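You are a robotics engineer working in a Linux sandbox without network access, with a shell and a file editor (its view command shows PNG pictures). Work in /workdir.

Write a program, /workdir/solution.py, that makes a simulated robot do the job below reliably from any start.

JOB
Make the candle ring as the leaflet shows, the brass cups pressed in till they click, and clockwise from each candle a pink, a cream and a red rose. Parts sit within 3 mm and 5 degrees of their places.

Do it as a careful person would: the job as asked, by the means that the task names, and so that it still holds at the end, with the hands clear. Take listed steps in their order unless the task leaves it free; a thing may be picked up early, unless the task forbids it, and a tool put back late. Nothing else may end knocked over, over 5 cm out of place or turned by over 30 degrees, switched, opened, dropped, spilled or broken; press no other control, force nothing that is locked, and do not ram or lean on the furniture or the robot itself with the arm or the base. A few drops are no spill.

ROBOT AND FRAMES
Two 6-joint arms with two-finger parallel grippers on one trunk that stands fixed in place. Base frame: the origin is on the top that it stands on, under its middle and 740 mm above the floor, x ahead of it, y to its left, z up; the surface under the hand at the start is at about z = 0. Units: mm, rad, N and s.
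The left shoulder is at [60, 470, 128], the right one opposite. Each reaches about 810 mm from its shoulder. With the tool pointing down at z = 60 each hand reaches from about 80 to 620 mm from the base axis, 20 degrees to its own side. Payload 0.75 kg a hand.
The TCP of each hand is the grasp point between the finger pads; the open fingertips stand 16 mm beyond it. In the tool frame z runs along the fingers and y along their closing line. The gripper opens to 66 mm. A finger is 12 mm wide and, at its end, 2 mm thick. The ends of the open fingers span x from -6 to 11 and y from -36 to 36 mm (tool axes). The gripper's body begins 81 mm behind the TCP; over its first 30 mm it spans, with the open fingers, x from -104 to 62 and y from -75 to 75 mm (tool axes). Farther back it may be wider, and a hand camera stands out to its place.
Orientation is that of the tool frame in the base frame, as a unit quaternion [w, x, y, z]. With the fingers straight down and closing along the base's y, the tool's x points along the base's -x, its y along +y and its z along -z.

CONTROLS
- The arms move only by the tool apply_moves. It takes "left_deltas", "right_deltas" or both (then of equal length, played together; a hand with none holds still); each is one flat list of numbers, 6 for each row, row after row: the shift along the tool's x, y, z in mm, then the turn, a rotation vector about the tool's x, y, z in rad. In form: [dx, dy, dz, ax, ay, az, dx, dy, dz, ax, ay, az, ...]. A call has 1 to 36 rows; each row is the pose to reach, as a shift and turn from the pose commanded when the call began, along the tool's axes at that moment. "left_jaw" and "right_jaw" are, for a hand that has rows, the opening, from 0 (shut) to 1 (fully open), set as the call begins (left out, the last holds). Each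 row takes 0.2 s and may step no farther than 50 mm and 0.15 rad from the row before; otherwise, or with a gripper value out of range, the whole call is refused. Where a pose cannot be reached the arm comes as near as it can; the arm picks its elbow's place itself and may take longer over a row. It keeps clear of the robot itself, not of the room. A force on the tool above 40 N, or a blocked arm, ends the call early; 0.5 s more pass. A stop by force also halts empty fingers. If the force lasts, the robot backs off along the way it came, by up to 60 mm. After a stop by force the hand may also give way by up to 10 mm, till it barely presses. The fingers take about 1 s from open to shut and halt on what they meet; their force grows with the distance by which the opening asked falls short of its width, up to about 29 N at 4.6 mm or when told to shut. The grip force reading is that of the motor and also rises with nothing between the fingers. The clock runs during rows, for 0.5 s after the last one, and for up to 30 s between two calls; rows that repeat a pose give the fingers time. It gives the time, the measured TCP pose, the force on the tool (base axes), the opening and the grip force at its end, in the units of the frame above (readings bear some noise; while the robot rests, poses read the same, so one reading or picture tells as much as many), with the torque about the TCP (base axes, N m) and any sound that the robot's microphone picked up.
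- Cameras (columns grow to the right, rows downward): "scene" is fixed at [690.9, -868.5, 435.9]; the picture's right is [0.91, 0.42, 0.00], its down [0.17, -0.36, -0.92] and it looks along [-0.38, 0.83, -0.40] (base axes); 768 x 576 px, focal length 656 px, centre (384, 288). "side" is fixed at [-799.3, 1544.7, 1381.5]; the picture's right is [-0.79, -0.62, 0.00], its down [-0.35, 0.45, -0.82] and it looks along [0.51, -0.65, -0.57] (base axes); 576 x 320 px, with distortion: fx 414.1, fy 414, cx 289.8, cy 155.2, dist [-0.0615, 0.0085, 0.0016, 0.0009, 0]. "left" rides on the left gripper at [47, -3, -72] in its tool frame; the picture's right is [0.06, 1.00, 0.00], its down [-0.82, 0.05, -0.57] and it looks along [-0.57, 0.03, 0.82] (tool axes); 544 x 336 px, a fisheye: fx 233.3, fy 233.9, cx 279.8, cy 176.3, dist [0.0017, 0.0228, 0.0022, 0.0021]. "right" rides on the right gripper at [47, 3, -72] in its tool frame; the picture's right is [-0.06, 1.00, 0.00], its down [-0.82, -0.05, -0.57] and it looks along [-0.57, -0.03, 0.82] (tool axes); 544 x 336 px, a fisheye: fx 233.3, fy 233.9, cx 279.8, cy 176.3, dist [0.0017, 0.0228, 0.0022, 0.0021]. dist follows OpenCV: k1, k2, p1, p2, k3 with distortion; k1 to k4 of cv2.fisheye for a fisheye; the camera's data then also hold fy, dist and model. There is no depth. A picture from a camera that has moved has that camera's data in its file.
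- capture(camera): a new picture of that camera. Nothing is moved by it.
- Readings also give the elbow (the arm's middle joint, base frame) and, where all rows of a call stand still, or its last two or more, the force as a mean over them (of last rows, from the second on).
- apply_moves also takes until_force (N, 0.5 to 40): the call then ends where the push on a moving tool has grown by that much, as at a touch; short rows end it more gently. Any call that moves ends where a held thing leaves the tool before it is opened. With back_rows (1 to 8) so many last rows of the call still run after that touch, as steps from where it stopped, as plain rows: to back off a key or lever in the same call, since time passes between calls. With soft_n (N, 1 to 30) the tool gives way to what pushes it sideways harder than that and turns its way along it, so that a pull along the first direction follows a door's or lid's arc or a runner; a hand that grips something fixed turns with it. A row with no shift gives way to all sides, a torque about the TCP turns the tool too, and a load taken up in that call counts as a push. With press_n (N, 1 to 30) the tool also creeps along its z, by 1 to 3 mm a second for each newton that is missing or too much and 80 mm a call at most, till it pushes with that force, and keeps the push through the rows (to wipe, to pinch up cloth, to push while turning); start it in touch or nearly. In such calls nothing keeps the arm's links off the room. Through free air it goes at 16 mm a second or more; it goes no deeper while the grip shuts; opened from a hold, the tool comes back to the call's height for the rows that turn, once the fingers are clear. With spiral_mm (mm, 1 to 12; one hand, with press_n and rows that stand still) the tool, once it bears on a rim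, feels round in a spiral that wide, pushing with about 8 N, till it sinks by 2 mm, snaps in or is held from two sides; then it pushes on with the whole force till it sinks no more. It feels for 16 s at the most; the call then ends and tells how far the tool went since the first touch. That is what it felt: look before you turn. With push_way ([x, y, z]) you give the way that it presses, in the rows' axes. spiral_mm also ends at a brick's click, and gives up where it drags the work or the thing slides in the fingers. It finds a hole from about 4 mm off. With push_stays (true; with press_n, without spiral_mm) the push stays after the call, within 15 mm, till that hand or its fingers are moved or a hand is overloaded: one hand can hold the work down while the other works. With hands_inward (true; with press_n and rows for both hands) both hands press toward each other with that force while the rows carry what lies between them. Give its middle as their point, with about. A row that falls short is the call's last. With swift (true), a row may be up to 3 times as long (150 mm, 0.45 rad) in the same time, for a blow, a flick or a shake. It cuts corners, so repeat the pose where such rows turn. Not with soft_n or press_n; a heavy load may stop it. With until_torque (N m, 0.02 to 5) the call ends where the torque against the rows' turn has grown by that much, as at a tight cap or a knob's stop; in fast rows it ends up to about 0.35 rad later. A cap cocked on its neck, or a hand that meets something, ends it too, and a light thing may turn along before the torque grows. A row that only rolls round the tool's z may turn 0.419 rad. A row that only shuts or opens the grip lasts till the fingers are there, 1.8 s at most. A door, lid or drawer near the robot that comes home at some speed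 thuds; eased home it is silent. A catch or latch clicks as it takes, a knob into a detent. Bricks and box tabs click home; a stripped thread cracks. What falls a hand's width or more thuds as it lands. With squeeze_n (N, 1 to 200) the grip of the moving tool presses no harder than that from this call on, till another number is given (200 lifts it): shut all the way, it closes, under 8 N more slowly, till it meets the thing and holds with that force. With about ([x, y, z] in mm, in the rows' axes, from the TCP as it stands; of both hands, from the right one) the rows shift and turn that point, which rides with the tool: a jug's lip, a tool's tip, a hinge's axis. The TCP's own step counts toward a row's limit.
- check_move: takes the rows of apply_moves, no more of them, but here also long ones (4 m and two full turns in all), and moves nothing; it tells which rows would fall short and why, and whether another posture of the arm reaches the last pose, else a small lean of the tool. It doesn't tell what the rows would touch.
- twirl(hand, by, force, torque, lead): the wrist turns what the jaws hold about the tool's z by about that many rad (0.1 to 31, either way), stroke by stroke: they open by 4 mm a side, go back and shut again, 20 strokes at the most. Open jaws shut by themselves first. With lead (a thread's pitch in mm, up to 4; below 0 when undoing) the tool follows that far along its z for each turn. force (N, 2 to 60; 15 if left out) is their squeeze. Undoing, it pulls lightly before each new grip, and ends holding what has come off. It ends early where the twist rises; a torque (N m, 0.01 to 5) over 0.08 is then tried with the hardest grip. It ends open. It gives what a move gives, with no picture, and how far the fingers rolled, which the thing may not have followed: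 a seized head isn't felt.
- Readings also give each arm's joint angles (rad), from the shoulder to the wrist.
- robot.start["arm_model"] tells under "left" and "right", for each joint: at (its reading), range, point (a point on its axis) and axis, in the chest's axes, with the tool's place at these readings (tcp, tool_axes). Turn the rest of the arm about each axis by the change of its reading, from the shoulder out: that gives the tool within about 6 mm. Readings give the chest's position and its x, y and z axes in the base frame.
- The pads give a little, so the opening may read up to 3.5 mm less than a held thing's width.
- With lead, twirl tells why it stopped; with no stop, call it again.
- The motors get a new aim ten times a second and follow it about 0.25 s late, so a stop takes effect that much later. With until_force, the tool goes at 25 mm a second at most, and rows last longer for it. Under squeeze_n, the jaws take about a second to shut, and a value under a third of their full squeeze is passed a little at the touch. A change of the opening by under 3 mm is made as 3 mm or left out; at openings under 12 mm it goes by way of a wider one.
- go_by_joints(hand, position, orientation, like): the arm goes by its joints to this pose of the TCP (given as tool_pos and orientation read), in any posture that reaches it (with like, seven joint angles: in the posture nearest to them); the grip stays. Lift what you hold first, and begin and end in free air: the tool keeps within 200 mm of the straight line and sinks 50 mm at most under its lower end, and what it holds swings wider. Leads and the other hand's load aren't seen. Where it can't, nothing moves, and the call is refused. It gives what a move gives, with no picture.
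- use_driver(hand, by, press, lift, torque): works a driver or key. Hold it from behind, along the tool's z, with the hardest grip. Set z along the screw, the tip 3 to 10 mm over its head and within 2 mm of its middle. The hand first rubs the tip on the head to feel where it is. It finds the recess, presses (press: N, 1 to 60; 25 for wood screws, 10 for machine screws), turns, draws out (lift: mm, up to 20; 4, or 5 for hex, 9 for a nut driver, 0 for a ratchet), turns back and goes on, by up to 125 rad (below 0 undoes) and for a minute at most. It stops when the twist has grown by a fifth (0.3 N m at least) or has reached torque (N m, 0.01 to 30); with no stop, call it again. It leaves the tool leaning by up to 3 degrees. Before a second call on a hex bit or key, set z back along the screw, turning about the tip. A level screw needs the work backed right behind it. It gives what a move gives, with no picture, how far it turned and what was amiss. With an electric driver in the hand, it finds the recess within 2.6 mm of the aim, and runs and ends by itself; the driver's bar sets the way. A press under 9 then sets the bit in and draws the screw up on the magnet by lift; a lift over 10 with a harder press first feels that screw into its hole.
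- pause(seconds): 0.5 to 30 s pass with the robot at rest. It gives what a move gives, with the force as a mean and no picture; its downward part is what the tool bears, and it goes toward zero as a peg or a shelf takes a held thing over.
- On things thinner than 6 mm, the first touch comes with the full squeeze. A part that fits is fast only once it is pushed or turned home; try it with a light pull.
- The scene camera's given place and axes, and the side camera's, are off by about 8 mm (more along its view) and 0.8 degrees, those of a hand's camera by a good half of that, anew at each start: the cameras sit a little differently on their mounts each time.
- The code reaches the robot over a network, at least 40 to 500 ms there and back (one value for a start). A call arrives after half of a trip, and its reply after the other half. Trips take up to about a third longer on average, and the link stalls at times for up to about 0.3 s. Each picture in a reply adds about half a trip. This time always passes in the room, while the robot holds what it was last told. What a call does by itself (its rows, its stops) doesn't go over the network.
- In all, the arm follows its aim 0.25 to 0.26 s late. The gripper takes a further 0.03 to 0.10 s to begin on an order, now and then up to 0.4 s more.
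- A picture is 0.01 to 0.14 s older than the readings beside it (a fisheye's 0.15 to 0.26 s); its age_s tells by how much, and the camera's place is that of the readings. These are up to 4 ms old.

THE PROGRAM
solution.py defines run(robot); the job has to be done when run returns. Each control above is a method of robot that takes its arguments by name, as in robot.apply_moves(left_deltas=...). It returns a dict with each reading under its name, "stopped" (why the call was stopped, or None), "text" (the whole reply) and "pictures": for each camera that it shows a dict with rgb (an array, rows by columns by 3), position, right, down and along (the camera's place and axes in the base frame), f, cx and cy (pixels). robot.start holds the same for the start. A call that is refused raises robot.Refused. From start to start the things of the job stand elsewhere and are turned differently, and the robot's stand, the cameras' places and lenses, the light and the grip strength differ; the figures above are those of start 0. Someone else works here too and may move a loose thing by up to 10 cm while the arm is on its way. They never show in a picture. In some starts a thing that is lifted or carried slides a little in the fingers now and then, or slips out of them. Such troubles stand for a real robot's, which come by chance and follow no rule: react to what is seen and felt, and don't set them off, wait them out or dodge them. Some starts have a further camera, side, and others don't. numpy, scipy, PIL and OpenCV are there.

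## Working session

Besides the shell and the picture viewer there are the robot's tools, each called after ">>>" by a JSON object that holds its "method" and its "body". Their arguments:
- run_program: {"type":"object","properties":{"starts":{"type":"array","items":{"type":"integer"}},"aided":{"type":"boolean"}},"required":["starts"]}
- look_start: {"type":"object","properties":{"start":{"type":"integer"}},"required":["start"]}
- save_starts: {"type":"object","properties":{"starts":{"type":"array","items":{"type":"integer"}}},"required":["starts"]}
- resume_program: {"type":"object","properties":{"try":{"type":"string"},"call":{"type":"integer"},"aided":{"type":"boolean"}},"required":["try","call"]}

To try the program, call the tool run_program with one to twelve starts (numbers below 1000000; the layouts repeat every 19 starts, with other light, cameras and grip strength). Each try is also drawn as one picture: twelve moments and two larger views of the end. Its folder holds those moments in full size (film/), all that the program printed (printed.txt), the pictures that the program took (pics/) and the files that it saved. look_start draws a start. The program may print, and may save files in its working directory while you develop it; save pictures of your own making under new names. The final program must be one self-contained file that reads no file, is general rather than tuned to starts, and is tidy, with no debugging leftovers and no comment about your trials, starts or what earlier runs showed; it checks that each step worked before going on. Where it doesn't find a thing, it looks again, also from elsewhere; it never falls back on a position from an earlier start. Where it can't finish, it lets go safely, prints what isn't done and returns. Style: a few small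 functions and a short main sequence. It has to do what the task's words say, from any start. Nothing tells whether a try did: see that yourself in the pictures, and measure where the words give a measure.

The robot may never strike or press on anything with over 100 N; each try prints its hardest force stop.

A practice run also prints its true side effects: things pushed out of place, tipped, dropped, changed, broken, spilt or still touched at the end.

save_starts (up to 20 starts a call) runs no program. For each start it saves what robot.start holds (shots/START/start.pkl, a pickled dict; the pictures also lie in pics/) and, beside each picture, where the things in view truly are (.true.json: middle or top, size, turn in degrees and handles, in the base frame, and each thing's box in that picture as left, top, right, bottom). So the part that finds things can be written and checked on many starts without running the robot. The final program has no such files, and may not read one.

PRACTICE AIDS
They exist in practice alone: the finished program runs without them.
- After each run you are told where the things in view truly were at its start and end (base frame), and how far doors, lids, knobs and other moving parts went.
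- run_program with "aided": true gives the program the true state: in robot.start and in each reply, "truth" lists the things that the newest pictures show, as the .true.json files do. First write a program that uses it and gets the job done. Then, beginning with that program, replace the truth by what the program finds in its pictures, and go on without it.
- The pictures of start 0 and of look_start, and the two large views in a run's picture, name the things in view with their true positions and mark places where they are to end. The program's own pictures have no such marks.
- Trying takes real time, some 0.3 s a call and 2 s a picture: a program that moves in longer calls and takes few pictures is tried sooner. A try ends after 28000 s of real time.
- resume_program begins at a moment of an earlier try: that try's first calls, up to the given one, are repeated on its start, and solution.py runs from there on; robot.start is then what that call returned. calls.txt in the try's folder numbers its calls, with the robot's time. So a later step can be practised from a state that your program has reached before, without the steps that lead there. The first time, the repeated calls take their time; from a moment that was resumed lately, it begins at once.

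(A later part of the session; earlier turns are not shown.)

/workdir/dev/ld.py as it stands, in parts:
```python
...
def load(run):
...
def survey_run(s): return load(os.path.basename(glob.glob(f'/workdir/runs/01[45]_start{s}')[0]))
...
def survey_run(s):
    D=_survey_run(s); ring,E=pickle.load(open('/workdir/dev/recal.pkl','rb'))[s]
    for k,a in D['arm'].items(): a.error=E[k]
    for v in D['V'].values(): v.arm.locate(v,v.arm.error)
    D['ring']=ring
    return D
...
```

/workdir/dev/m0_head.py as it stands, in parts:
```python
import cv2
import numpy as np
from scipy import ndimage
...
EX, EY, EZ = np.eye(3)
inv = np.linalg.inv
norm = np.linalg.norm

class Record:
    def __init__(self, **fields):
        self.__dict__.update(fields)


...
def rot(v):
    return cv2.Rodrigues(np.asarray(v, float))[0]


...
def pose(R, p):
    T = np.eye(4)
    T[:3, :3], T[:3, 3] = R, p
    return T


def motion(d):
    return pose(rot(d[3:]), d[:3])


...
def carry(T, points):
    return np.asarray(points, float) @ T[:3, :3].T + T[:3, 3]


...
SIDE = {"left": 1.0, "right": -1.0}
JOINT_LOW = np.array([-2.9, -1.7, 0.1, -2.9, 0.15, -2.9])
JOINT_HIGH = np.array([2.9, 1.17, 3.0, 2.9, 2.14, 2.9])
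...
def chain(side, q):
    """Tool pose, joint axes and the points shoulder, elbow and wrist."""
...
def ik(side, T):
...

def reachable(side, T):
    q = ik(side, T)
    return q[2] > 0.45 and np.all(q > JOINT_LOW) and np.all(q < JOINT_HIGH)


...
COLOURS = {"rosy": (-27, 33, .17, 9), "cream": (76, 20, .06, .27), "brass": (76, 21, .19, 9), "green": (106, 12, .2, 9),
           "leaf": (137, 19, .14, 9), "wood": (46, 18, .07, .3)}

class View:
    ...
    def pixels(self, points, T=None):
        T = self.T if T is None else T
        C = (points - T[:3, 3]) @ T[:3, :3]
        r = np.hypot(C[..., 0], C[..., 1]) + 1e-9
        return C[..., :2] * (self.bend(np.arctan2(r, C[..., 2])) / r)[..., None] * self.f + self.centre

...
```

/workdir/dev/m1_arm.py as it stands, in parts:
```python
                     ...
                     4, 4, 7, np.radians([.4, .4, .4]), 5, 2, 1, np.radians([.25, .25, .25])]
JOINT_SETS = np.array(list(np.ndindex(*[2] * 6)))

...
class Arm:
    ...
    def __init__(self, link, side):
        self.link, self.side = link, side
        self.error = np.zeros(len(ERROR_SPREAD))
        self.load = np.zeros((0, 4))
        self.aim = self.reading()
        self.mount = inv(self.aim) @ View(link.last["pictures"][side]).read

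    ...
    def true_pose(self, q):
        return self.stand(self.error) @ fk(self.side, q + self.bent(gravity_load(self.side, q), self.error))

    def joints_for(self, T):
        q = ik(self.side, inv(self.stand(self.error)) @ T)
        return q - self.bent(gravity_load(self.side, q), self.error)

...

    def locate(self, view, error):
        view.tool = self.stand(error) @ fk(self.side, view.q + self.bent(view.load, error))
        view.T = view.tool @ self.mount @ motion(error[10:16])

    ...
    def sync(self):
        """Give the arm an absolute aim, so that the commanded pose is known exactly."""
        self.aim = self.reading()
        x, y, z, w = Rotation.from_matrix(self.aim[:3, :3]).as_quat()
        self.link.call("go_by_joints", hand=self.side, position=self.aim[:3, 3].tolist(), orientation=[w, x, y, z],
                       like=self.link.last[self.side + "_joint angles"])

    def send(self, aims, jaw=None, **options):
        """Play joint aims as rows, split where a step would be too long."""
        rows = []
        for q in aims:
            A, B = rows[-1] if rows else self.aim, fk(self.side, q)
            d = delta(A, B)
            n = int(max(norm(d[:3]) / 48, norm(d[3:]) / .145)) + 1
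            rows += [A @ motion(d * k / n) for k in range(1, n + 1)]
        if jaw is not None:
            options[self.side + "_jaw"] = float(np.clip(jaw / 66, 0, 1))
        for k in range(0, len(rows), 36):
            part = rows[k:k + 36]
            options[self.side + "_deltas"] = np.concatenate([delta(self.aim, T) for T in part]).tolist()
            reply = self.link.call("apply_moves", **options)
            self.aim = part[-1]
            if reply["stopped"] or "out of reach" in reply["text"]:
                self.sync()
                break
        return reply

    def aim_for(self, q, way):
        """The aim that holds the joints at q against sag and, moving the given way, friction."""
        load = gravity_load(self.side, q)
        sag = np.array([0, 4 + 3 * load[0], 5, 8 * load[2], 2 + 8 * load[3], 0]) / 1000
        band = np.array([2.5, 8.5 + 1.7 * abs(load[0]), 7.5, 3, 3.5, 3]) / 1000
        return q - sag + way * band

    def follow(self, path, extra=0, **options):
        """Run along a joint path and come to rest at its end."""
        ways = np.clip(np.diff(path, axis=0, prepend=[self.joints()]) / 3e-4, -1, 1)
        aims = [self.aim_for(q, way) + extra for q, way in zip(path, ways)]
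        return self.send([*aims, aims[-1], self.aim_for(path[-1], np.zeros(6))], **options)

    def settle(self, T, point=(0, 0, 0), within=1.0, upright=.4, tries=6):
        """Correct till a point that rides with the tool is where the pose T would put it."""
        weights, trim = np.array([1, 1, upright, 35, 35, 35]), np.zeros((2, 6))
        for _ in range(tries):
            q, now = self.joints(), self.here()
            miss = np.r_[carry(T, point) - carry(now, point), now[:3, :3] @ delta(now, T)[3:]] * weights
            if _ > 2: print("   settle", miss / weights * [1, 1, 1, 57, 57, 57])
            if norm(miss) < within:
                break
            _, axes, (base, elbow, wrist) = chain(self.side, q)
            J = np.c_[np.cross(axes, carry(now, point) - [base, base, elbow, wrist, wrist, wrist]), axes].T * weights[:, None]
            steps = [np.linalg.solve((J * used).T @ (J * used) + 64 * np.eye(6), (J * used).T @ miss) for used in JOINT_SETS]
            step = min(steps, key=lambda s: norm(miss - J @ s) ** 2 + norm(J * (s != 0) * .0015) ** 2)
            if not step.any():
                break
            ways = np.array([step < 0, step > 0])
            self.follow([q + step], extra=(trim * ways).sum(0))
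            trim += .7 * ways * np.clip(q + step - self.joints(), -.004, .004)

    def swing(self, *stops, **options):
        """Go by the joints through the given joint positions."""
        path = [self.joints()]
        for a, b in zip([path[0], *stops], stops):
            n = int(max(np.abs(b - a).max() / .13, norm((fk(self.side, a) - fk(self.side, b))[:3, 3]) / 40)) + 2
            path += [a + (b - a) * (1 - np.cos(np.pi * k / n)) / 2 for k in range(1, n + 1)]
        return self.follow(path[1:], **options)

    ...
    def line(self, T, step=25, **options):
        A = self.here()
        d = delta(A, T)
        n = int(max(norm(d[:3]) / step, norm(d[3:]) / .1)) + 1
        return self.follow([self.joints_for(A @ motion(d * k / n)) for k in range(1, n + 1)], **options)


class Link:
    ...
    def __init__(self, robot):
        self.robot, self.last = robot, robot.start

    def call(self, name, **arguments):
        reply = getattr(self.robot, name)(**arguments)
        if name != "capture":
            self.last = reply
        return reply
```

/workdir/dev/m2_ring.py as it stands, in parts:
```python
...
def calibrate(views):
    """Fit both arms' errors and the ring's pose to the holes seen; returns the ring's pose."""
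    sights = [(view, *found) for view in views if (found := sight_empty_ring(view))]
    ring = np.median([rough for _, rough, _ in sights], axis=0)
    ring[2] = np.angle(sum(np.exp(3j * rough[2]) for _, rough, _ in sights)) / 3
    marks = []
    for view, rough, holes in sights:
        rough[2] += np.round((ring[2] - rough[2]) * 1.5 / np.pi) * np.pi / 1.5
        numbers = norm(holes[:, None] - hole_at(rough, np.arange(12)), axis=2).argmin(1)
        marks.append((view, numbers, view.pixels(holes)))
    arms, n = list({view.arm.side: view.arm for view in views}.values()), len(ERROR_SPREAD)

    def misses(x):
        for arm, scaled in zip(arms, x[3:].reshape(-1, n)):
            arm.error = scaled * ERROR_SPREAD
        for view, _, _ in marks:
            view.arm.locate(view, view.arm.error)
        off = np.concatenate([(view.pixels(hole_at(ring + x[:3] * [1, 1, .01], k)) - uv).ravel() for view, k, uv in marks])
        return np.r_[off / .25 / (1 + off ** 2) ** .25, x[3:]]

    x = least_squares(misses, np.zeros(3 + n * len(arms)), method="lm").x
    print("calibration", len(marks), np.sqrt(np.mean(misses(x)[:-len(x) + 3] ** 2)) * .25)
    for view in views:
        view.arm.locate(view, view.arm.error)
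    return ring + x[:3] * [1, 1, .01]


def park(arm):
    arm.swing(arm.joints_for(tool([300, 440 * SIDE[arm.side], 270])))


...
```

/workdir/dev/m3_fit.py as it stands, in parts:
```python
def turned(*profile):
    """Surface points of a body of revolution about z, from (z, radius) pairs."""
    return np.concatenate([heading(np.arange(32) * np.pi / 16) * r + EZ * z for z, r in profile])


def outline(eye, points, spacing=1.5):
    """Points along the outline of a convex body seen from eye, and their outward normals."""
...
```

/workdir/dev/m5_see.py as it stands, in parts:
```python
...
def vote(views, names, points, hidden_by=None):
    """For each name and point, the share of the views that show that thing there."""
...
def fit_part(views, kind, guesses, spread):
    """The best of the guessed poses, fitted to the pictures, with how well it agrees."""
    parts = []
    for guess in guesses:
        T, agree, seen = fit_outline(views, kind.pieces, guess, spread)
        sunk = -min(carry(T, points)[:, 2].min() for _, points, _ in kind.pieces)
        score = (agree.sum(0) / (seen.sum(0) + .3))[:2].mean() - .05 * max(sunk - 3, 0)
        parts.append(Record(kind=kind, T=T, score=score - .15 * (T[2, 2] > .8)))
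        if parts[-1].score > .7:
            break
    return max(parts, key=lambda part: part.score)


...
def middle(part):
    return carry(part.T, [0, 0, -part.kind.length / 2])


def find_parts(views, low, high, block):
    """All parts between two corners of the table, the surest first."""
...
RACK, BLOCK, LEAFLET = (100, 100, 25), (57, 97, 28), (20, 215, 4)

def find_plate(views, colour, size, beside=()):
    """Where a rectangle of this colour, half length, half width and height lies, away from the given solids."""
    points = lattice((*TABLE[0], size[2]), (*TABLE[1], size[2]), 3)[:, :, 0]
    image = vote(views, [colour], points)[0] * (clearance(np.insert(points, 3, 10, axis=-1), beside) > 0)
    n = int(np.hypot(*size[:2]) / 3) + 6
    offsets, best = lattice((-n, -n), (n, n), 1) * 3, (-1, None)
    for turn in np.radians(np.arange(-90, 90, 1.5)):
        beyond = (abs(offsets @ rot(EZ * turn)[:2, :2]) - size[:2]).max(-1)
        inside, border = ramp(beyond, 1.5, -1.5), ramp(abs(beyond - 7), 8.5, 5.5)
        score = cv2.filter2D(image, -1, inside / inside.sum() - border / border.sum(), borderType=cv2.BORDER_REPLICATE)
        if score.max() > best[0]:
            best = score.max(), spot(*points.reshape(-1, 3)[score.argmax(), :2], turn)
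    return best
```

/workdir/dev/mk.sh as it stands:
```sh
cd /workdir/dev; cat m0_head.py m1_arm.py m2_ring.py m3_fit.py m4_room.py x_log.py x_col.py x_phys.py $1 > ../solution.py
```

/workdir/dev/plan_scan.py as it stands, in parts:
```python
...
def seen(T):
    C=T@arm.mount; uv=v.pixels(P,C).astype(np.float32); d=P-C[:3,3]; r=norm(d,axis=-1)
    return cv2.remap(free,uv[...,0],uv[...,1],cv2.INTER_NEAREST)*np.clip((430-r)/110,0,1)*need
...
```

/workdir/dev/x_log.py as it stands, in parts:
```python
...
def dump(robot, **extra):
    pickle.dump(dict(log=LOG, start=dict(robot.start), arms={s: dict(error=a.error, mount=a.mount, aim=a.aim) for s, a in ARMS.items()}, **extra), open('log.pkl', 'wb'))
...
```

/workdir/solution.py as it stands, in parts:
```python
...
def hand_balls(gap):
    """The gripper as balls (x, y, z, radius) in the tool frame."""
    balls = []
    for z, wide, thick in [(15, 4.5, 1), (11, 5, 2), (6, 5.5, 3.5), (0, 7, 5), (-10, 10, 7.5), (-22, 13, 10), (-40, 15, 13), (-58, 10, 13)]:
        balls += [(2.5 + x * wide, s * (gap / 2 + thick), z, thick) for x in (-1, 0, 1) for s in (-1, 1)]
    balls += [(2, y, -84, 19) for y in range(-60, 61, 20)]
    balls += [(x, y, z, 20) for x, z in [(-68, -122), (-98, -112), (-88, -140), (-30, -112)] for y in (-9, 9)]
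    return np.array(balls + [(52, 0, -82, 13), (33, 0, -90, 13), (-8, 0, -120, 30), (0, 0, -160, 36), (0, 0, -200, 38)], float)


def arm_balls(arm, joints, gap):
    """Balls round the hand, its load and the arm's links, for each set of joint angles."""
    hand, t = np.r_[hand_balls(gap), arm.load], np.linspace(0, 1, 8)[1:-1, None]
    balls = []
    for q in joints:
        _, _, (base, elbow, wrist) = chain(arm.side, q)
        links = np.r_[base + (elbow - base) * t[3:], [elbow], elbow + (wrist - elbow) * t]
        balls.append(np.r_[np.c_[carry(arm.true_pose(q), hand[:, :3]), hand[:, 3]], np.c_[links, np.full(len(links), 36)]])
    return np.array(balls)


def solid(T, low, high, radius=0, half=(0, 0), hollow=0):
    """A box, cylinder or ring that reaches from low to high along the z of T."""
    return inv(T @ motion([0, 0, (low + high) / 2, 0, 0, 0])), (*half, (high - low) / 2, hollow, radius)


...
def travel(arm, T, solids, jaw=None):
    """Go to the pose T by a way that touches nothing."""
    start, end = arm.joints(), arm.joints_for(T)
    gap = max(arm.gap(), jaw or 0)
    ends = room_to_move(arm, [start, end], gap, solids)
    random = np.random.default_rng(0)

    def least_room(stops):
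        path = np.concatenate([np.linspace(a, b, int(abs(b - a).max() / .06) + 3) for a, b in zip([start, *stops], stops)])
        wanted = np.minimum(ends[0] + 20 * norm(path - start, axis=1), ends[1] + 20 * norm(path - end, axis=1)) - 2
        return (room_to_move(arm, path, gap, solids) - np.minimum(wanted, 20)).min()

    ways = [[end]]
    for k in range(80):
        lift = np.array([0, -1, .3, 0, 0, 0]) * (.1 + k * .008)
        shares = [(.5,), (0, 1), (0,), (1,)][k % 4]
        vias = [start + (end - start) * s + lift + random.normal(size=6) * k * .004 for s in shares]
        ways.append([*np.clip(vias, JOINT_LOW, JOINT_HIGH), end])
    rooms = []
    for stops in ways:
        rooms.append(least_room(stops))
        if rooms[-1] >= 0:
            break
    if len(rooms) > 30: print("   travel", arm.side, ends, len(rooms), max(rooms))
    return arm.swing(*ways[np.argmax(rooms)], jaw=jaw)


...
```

```bash
cd /workdir/dev; mkdir -p old; cp m*.py x_*.py old/
python - <<'E'
import re
def sub(f,a,b,n=1):
    s=open(f).read(); assert a in s,(f,a); open(f,'w').write(s.replace(a,b,n))
sub('m0_head.py','import cv2\n','from itertools import product\n\nimport cv2\n')
sub('m0_head.py','class Record:','class Trouble(Exception):\n    pass\n\n\nclass Record:')
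sub('m0_head.py','''def reachable(side, T):
    q = ik(side, T)
    return q[2] > 0.45 and''','''def within_limits(q):
    return q[2] > 0.45 and''')
sub('m0_head.py','"wood": (46, 18, .07, .3)','"wood": (52, 24, .07, .3)')
sub('m1_arm.py','self.load = np.zeros((0, 4))','self.held = None')
sub('m1_arm.py','''                self.sync()
                break
        return reply''','''                self.sync()
                raise Trouble(f"the {self.side} arm stopped: {reply['stopped'] or 'out of reach'}")''')
sub('m1_arm.py','''        return self.send([*aims,''','''        self.send([*aims,''')
sub('m1_arm.py','''        return self.follow(path[1:], **options)''','''        self.follow(path[1:], **options)''')
sub('m1_arm.py','''        return self.follow([self.joints_for(A''','''        self.follow([self.joints_for(A''')
sub('m1_arm.py','''            if _ > 2: print("   settle", miss / weights * [1, 1, 1, 57, 57, 57])
''','''            if _ > 4: note("   settle", miss / weights * [1, 1, 1, 57, 57, 57])
''')
sub('m1_arm.py','''            _, axes, (base, elbow, wrist) = chain(self.side, q)
            J = np.c_[np.cross(axes, carry(now, point) - [base, base, elbow, wrist, wrist, wrist]), axes].T * weights[:, None]
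''','''            J = self.jacobian(q, point) * weights[:, None]
''')
sub('m1_arm.py','''    def locate(self''','''    def jacobian(self, q, point):
        T, axes, (base, elbow, wrist) = chain(self.side, q)
        return np.c_[np.cross(axes, carry(T, point) - [base, base, elbow, wrist, wrist, wrist]), axes].T

    def locate(self''')
sub('m1_arm.py','''    def swing(self''','''    def push_down(self, T, point, force):
        """Aim at the pose T, and beyond it by as much as the soft joints yield under this force."""
        q = self.joints_for(T)
        torque = self.jacobian(q, point)[2] * -force / 1000
        aim, now = self.aim_for(q, np.clip(torque * 5, -1, 1)) + torque / STIFFNESS, ik(self.side, self.aim)
        self.send([now + (aim - now) * share for share in (.25, .5, .75, 1, 1, 1)])

    def swing(self''')
sub('m1_arm.py','''JOINT_SETS =''','''STIFFNESS = np.array([100, 250, 300, 125, 125, 100])
JOINT_SETS =''')
sub('m1_arm.py','self.robot, self.last = robot, robot.start','self.robot, self.last, self.clicks = robot, robot.start, 0')
sub('m1_arm.py','''            self.last = reply
''','''            self.last = reply
            self.clicks += any("snap" in line or "click" in line for line in reply["text"].splitlines() if "heard" in line)
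''')
s=open('m2_ring.py').read()
s=s[:s.index('\n\ndef park(')]
s=re.sub(r'SURVEY = \[.*?\)\]\n','',s,1,flags=re.S)
s=s.replace('''    print("calibration", len(marks), np.sqrt(np.mean(misses(x)[:-len(x) + 3] ** 2)) * .25)
''','''    blur = np.sqrt(np.mean(misses(x)[:-len(x) + 3] ** 2)) * .25
    note("calibration", len(marks), blur)
''').replace('''    return ring + x[:3] * [1, 1, .01]''','''    return ring + x[:3] * [1, 1, .01] if blur < .8 else None''')
s=s.replace('''    ring = np.median([rough''','''    if min(sum(view.arm.side == side for view, _, _ in sights) for side in SIDE) < 4:
        return None
    ring = np.median([rough''').replace("returns the ring's pose.","returns that pose, or None.")
open('m2_ring.py','w').write(s)
sub('m5_see.py','(seen.sum(0) + .3))[:2].mean()','(seen.sum(0) + .3)).mean()')
sub('m5_see.py','def find_plate(views, colour, size, beside=()):','def find_plate(views, colour, size, leeway, beside=None):')
sub('m5_see.py','''    image = vote(views, [colour], points)[0] * (clearance(np.insert(points, 3, 10, axis=-1), beside) > 0)
''','''    image = vote(views, [colour], points)[0] * (beside.distance(points) > 10 if beside else 1)
''')
sub('m5_see.py','np.arange(-90, 90, 1.5)','np.arange(-leeway, leeway, 1.5)')
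sub('m5_see.py','''    return best
''','''    note("plate", colour, best[0])
    return best[1]
''')
sub('m5_see.py','away from the given solids.','turned by up to leeway degrees.')
E
cat > m3z_kinds.py <<'E'


# A part's frame has its origin in the middle of the body's base; its z points down when the part is in place.
# pieces: what the pictures show of it. bulk: cylinders (from, to, radius) round it.
# hold: how far behind the base it is gripped. pads: where that point may lie in the fingers.
# stem: where, before the base, the other hand holds it while the grip is changed.
# entry, release, seat: the base's height over the ring where it starts to go in, is let go and comes to rest.
def rose(name, colour, step):
    head = turned((-40, 15), (-30, 18), (-16, 19), (-8, 16), (-3, 11), (0, 5))
    return Record(name=name + " rose", colour=colour, step=step, length=42, radius=20.5, spike=42,
                  pieces=[(colour, head, 1.5), ("green", turned((8, 3), (41, 2.4), (42, 1.7)), 0)],
                  bulk=[(-42, -9, 20.5), (-9, 0, 13), (0, 42, 3)],
                  hold=22, pads=(4, 10), squeeze=6, stem=24, entry=42, release=25, seat=16)


LEAF = np.array([[34, 0, -4], [28, -3.8, -4], [21.5, -4.8, -4], [16.7, -3, -4], [16.7, 9, -4], [24.5, 11.4, -4], [29.6, 7, -4]])
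RED, CREAM, PINK = rose("red", "rosy", 3), rose("cream", "cream", 2), rose("pink", "rosy", 1)
CUP = Record(name="cup", colour="brass", step=0, length=28, radius=13, spike=22,
             pieces=[("brass", turned((-28, 13), (0, 13)), 0), ("brass", turned((0, 3.5), (18, 3.5), (22, 2)), 0)],
             bulk=[(-28, 0, 13), (0, 22, 4)],
             hold=17, pads=(7, 10), squeeze=200, stem=13, entry=22, release=6, seat=0)
COLLAR = Record(name="collar", colour="leaf", step=0, length=16, radius=16.5, spike=0,
                pieces=[("not leaf", turned((-16, 14)), 0), ("not leaf", turned((0, 14)), 0), ("leaf", turned((-16, 16.5), (0, 16.5)), 0)]
                + [("leaf", LEAF @ rot(EZ * k * np.pi / 4), .8) for k in range(8)],
                bulk=[(-16, 0, 16.5), (-6, -2, 34)],
                hold=13, pads=(11,), squeeze=8, stem=None, entry=28, release=4, seat=0)
CANDLE = Record(name="candle", colour="light", step=0, length=110, radius=10, spike=0,
                pieces=[("light", turned((-110, 1.5), (-100, 10), (0, 10)), 0)],
                bulk=[(-110, 0, 10)],
                hold=75, pads=(4,), squeeze=12, stem=-15, entry=28, release=8, seat=5)
STEPS = [(kind, hole + kind.step) for kind in (CUP, COLLAR, RED, CREAM, PINK, CANDLE) for hole in (0, 4, 8)]
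E
cat > m4_room.py <<'E'


def solid(T, low, high, radius=0, half=(0, 0), hollow=0):
    """A box, cylinder or ring that reaches from low to high along the z of T."""
    return inv(T @ motion([0, 0, (low + high) / 2, 0, 0, 0])), (*half, (high - low) / 2, hollow, radius)


def hand_balls(gap):
    """The gripper as balls (x, y, z, radius) in the tool frame."""
    balls = []
    for z, wide, thick in [(15, 4.5, 1), (11, 5, 2), (6, 5.5, 3.5), (0, 7, 5), (-10, 10, 7.5), (-22, 13, 10), (-40, 15, 14), (-58, 10, 15)]:
        balls += [(2.5 + x * wide, s * (gap / 2 + thick), z, thick) for x in (-1, 0, 1) for s in (-1, 1)]
    balls += [(2, y, -84, 22) for y in range(-60, 61, 20)]
    balls += [(x, y, z, 24) for x, z in [(-68, -122), (-98, -112), (-88, -140), (-30, -112)] for y in (-9, 9)]
    return np.array(balls + [(52, 0, -82, 16), (33, 0, -90, 16), (-8, 0, -120, 33), (0, 0, -160, 40), (0, 0, -200, 42)], float)


def arm_balls(arm, joints, gap, load=None):
    """Balls round the hand, its load and the arm's links, for each set of joint angles."""
    hand, t = hand_balls(gap), np.linspace(0, 1, 8)[1:-1, None]
    for low, high, radius in load.kind.bulk if load else ():
        hand = np.r_[hand, [(*carry(load.T, EZ * z), radius) for z in np.arange(low, high, 14) + min(7, (high - low) / 2)]]
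    balls = []
    for q in joints:
        _, _, (base, elbow, wrist) = chain(arm.side, q)
        links = np.r_[base + (elbow - base) * t[3:], [elbow], elbow + (wrist - elbow) * t]
        balls.append(np.r_[np.c_[carry(arm.true_pose(q), hand[:, :3]), hand[:, 3]], np.c_[links, np.full(len(links), 38)]])
    return np.array(balls)


class Room:
    """What an arm keeps clear of: solids, and the other arm where it is and at the poses that it will take."""

    def __init__(self, solids, other=None, poses=()):
        self.frames, self.sizes = map(np.array, zip(*solids))
        self.balls = np.array([[0, 0, -999, 0]])
        if other:
            joints = [other.joints(), *map(other.joints_for, poses)]
            self.balls = np.concatenate(arm_balls(other, joints, other.gap(), other.held))

    def distance(self, points):
        flat = points.reshape(-1, 3)
        x, y, z = abs(self.frames[:, :3, :3] @ flat.T + self.frames[:, :3, 3:]).swapaxes(0, 1)
        hx, hy, hz, hollow, radius = self.sizes.T[..., None]
        across, up = abs(np.hypot(np.maximum(x - hx, 0), np.maximum(y - hy, 0)) - hollow) - radius, z - hz
        solids = np.where((across > 0) & (up > 0), np.hypot(across, up), np.maximum(across, up)).min(0)
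        return np.minimum(solids, (cdist(flat, self.balls[:, :3]) - self.balls[:, 3]).min(1)).reshape(points.shape[:-1])

    def clearance(self, arm, joints, gap, load=None):
        balls = arm_balls(arm, joints, gap, load)
        return (self.distance(balls[..., :3]) - balls[..., 3]).min(1)

    def choose(self, arm, options):
        """The best option (poses, gap, worth, enough) in reach; its clearance counts up to enough."""
        best = Record(merit=-np.inf, room=-np.inf)
        for option in sorted(options, key=lambda option: -option.worth - option.enough):
            if option.worth + option.enough <= best.merit:
                break
            if within_limits(ik(arm.side, option.poses[0])) and all(map(within_limits, joints := [*map(arm.joints_for, option.poses)])):
                option.room = min(self.clearance(arm, joints, option.gap).min(), option.enough)
                option.merit, option.arm = option.worth + option.room + 2 * min(option.room - 2, 0), arm
                best = max(best, option, key=lambda option: option.merit)
        return best

    def travel(self, arm, T, jaw=None):
        """Go to the pose T by a way that touches nothing."""
        start, end = arm.joints(), arm.joints_for(T)
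        gap = max(arm.gap(), jaw or 0)
        ends = self.clearance(arm, [start, end], gap, arm.held)
        best, random = (-np.inf, None), np.random.default_rng(0)
        for k in range(300):
            lift = np.array([0, -1, .3, 0, 0, 0]) * (.1 + k % 80 * .008)
            vias = [start + (end - start) * s + lift + random.normal(size=6) * k % 120 * .004 for s in [(), (.5,), (0, 1), (0,), (1,)][k % 5]]
            stops = [*(np.clip(via, JOINT_LOW, JOINT_HIGH) for via in vias), end]
            path = np.concatenate([np.linspace(a, b, int(abs(b - a).max() / .06) + 3) for a, b in zip([start, *stops], stops)])
            wanted = np.minimum(ends[0] + 20 * norm(path - start, axis=1), ends[1] + 20 * norm(path - end, axis=1)) - 2
            spare = (self.clearance(arm, path, gap, arm.held) - np.minimum(wanted, 18)).min()
            best = max(best, (spare, stops), key=lambda way: way[0])
            if best[0] >= -k / 30:
                break
        if k > 30: note("   travel", arm.side, ends, k, best[0])
        if best[0] < -15:
            raise Trouble(f"no free way for the {arm.side} arm")
        arm.swing(*best[1], jaw=jaw)
E
sed -i 's/random.normal(size=6) \* k % 120 \* .004/random.normal(size=6) * (k % 120) * .004/' m4_room.py
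cat > x_col.py <<'E'
def draw(v, T, pieces, half=70, scale=3, mid=0):
    c = v.pixels(T[:3, 3] + T[:3, 2] * mid).round().astype(int)
    im = cv2.getRectSubPix(v.rgb, (2 * half + 1, 2 * half + 1), (float(c[0]), float(c[1]))); im = cv2.resize(im, None, fx=scale, fy=scale, interpolation=cv2.INTER_CUBIC)
    for _, P, _ in pieces:
        X, N = outline(v.T[:3, 3], carry(T, P))
        for u in (v.pixels(X) - c + half + .5) * scale - .5:
            cv2.circle(im, tuple((u * 8).round().astype(int)), 6, (0, 255, 255), -1, cv2.LINE_AA, 3)
    return im
def note(*a): print(*a)
E
cat > evalsee.py <<'E'
from ld import *
import time
for s in map(int,sys.argv[1:]):
    D=survey_run(s); V=D['views']; t=time.time(); lo,hi=(-70,-640),(700,620)
    note=lambda *a: None
    F=dict(rack=find_plate(V,'white',RACK,45),block=find_plate(V,'wood',BLOCK,90)); F['leaflet']=find_plate(V,'white',LEAFLET,45,Room([solid(F['rack'],0,25,0,(100,100))]))
    print(s,*['%s (%.0f %.0f %.1f)'%(n,T[0,3],T[1,3],np.degrees(np.arctan2(T[1,0],T[0,0]))) for n,T in F.items()],end='')
    parts=find_parts(V,lo,hi,F['block'])
    for k in (CUP,COLLAR,CANDLE,RED,CREAM,PINK):
        o=''
        for p in [p for p in parts if p.kind is k][:4]:
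            T=p.T
            if k is CUP: o+=' %.2f'%(p.score); continue
            tr=min([t for t in D['truth'] if k.name.split()[-1] in t['name']],key=lambda t:norm(t['centre']+D['off']-T[:3,3]))
            e=(T[:3,3] if k.spike else middle(p))-tr['centre']-D['off']
            o+=' %.2f'%p.score+('(%.0fmm)'%(norm(e)) if norm(e)>10 else '')
        print(' |',k.name[:4],o,end='')
    pickle.dump(dict(F=F,parts=[(p.kind.name,p.T,p.score) for p in parts],ring=D['ring'],err={k:a.error for k,a in D['arm'].items()}),open(f'seen/{s}.pkl','wb'))
    print(flush=True)
E
export OMP_NUM_THREADS=1; (python evalsee.py 18 16 17 0 1 2 3 4 5 6 > o1.txt 2>&1 &  python evalsee.py 7 8 9 10 11 12 13 14 15 > o2.txt 2>&1; wait); cat o1.txt o2.txt
```

```text
plate white 0.6989148
plate wood 0.3022911
plate white 0.48826534
18 rack (332 365 0.0) block (443 -145 -3.0) leaflet (572 290 4.5) | cup  1.24 1.10 0.39 | coll  1.33 1.20 1.10 | cand  0.86 0.65 0.44 | red   1.41 1.29 1.23 | crea  1.17 1.10 1.02 | pink  1.51 1.41 1.29
plate white 0.9969351
plate wood 0.516464
plate white 0.5405093
16 rack (287 215 0.0) block (344 -322 0.0) leaflet (524 161 1.5) | cup  1.33 1.27 1.17 | coll  1.26 1.26 0.94 | cand  0.96 0.89 0.88 | red   1.46 1.40 1.19 | crea  1.36 1.24 0.81 | pink  1.48 1.45 1.16 0.53(762mm)
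plate white 0.8589361
plate wood 0.48147008
plate white 0.493744
17 rack (281 212 0.0) block (335 -310 1.5) leaflet (521 113 0.0) | cup  1.39 1.33 1.31 | coll  1.29 1.22 0.81 | cand  0.82 0.82 0.71 | red   1.45 1.43 1.12 | crea  1.25 1.22 1.20 | pink  1.53 1.50 1.44 0.63(720mm)
plate white 0.7519987
plate wood 0.48834905
plate white 0.4788217
0 rack (338 263 0.0) block (365 -268 -3.0) leaflet (575 245 -4.5) | cup  1.28 1.28 1.25 | coll  1.33 1.33 1.29 | cand  1.01 0.92 0.90 | red   1.53 1.42 1.41 | crea  1.26 1.02 0.93 | pink  1.52 1.49 1.13 0.58(766mm)
plate white 0.82293034
plate wood 0.4606693
plate white 0.49998596
1 rack (338 263 0.0) block (386 -280 3.0) leaflet (587 167 1.5) | cup  1.28 1.26 1.18 | coll  1.31 1.28 1.24 | cand  0.94 0.92 0.87 | red   1.52 1.47 1.15 | crea  1.35 1.12 1.05 | pink  1.48 1.37 1.15 0.55(696mm)
plate white 1.000964
plate wood 0.48995003
plate white 0.49461323
2 rack (332 266 0.0) block (380 -286 3.0) leaflet (569 194 -3.0) | cup  1.26 1.23 1.20 | coll  1.32 1.31 1.27 | cand  0.95 0.88 0.85 | red   1.46 1.42 1.41 | crea  1.28 1.16 0.96 | pink  1.50 1.48 1.40 0.54(702mm)
plate white 0.60539424
plate wood 0.5445194
plate white 0.4855051
3 rack (287 215 0.0) block (347 -322 0.0) leaflet (527 194 -3.0) | cup  1.36 1.31 1.29 | coll  1.27 1.24 1.22 | cand  0.88 0.80 0.68 | red   1.45 1.43 1.34 | crea  1.26 1.14 1.00 0.90(45mm) | pink  1.51 1.44 1.17 0.66(729mm)
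plate white 1.0145106
plate wood 0.46114254
plate white 0.4821427
4 rack (332 266 0.0) block (389 -274 0.0) leaflet (557 197 1.5) | cup  1.31 1.26 1.21 | coll  1.33 1.31 1.15 | cand  1.01 0.94 0.92 | red   1.46 1.37 1.35 | crea  1.17 1.16 1.14 0.64(42mm) | pink  1.43 1.40 1.39 0.56(756mm)
plate white 1.0935298
plate wood 0.42115438
plate white 0.54818803
5 rack (338 266 0.0) block (395 -271 -1.5) leaflet (563 194 1.5) | cup  1.38 1.27 1.24 | coll  1.29 1.22 1.14 | cand  0.98 0.94 0.86 | red   1.52 1.36 1.15 | crea  1.41 1.39 1.28 0.39(234mm) | pink  1.52 1.51 1.48 0.54(713mm)
plate white 1.0933548
plate wood 0.4764009
plate white 0.51761705
6 rack (335 266 0.0) block (362 -265 13.5) leaflet (575 224 1.5) | cup  1.35 1.22 1.20 | coll  1.39 1.28 1.19 | cand  0.91 0.89 0.87 | red   1.49 1.42 1.13 | crea  1.41 1.32 1.29 | pink  1.52 1.48 1.46 0.57(681mm)
plate white 1.0322591
plate wood 0.46703994
plate white 0.52189356
7 rack (338 260 0.0) block (392 -280 -1.5) leaflet (593 233 0.0) | cup  1.34 1.32 1.30 | coll  1.34 1.26 1.11 | cand  0.99 0.90 0.87 | red   1.31 1.17(11mm) 1.15 | crea  1.33 1.19 1.00 | pink  1.36 1.34 1.22 0.60(741mm)
plate white 1.1334662
plate wood 0.47864696
plate white 0.5465526
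8 rack (332 263 0.0) block (389 -277 0.0) leaflet (578 209 -1.5) | cup  1.29 1.25 1.25 | coll  1.40 1.31 1.21 | cand  1.06 0.98 0.98 | red   1.46 1.46 1.43 | crea  1.40 1.36 1.23 | pink  1.52 1.47 1.46 0.55(728mm)
plate white 1.0234098
plate wood 0.4579811
plate white 0.5085064
9 rack (338 266 0.0) block (395 -274 0.0) leaflet (566 242 0.0) | cup  1.38 1.34 1.33 | coll  1.35 1.32 1.24 | cand  1.01 0.96 0.92 | red   1.49 1.37 1.14 | crea  1.27 1.24 1.17 | pink  1.56 1.52 1.49 0.55(704mm)
plate white 0.93452984
plate wood 0.51282984
plate white 0.49955758
10 rack (284 218 0.0) block (329 -319 0.0) leaflet (518 164 -3.0) | cup  1.34 1.28 1.27 | coll  1.35 1.33 1.27 | cand  0.92 0.92 0.88 | red   1.46 1.43 1.14 | crea  1.20 1.13 1.11 | pink  1.47 1.42 1.15 0.72(54mm)
plate white 0.9047159
plate wood 0.45921946
plate white 0.5353281
11 rack (332 224 0.0) block (344 -319 -16.5) leaflet (569 188 4.5) | cup  1.38 1.26 1.24 | coll  1.34 1.26 1.20 | cand  0.98 0.87 0.83 | red   1.43(10mm) 1.41 1.39 | crea  1.15 1.14 0.98 | pink  1.55 1.53 1.26 0.53(656mm)
plate white 0.93021685
plate wood 0.49847344
plate white 0.54348534
12 rack (338 266 3.0) block (383 -268 -1.5) leaflet (581 224 -1.5) | cup  1.29 1.28 1.24 | coll  1.31 1.29 1.21 | cand  0.99 0.96 0.95 | red   1.43 1.41 1.38 | crea  1.43 1.33 1.06 0.44(658mm) | pink  1.48 1.45 1.42 0.55(457mm)
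plate white 0.97068745
plate wood 0.4556398
plate white 0.4987271
13 rack (338 266 0.0) block (398 -271 1.5) leaflet (572 251 1.5) | cup  1.35 1.32 1.31 | coll  1.32 1.17 1.16 | cand  0.89 0.85 0.84 | red   1.41 1.38 1.26 | crea  1.26 1.26 1.19 | pink  1.48 1.46 1.45 0.54(636mm)
plate white 0.8862751
plate wood 0.50702673
plate white 0.5098765
14 rack (332 263 0.0) block (359 -310 -1.5) leaflet (572 200 -3.0) | cup  1.30 1.28 1.26 | coll  1.27 1.20 1.18 | cand  0.84 0.81 0.80 | red   1.41 1.13 1.10 | crea  1.22 1.16 1.06 | pink  1.55 1.52 1.49 0.60(765mm)
plate white 0.78369045
plate wood 0.48046514
plate white 0.47163457
15 rack (287 212 -1.5) block (338 -328 -1.5) leaflet (512 119 0.0) | cup  1.34 1.31 1.30 | coll  1.22 1.18 1.07 | cand  0.91 0.90 0.87 | red   1.46 1.44 1.42 | crea  1.28 1.23 1.10 | pink  1.46 1.46 1.45 0.53(731mm)<stdin>:48: DeprecationWarning: 'count' is passed as positional argument
```

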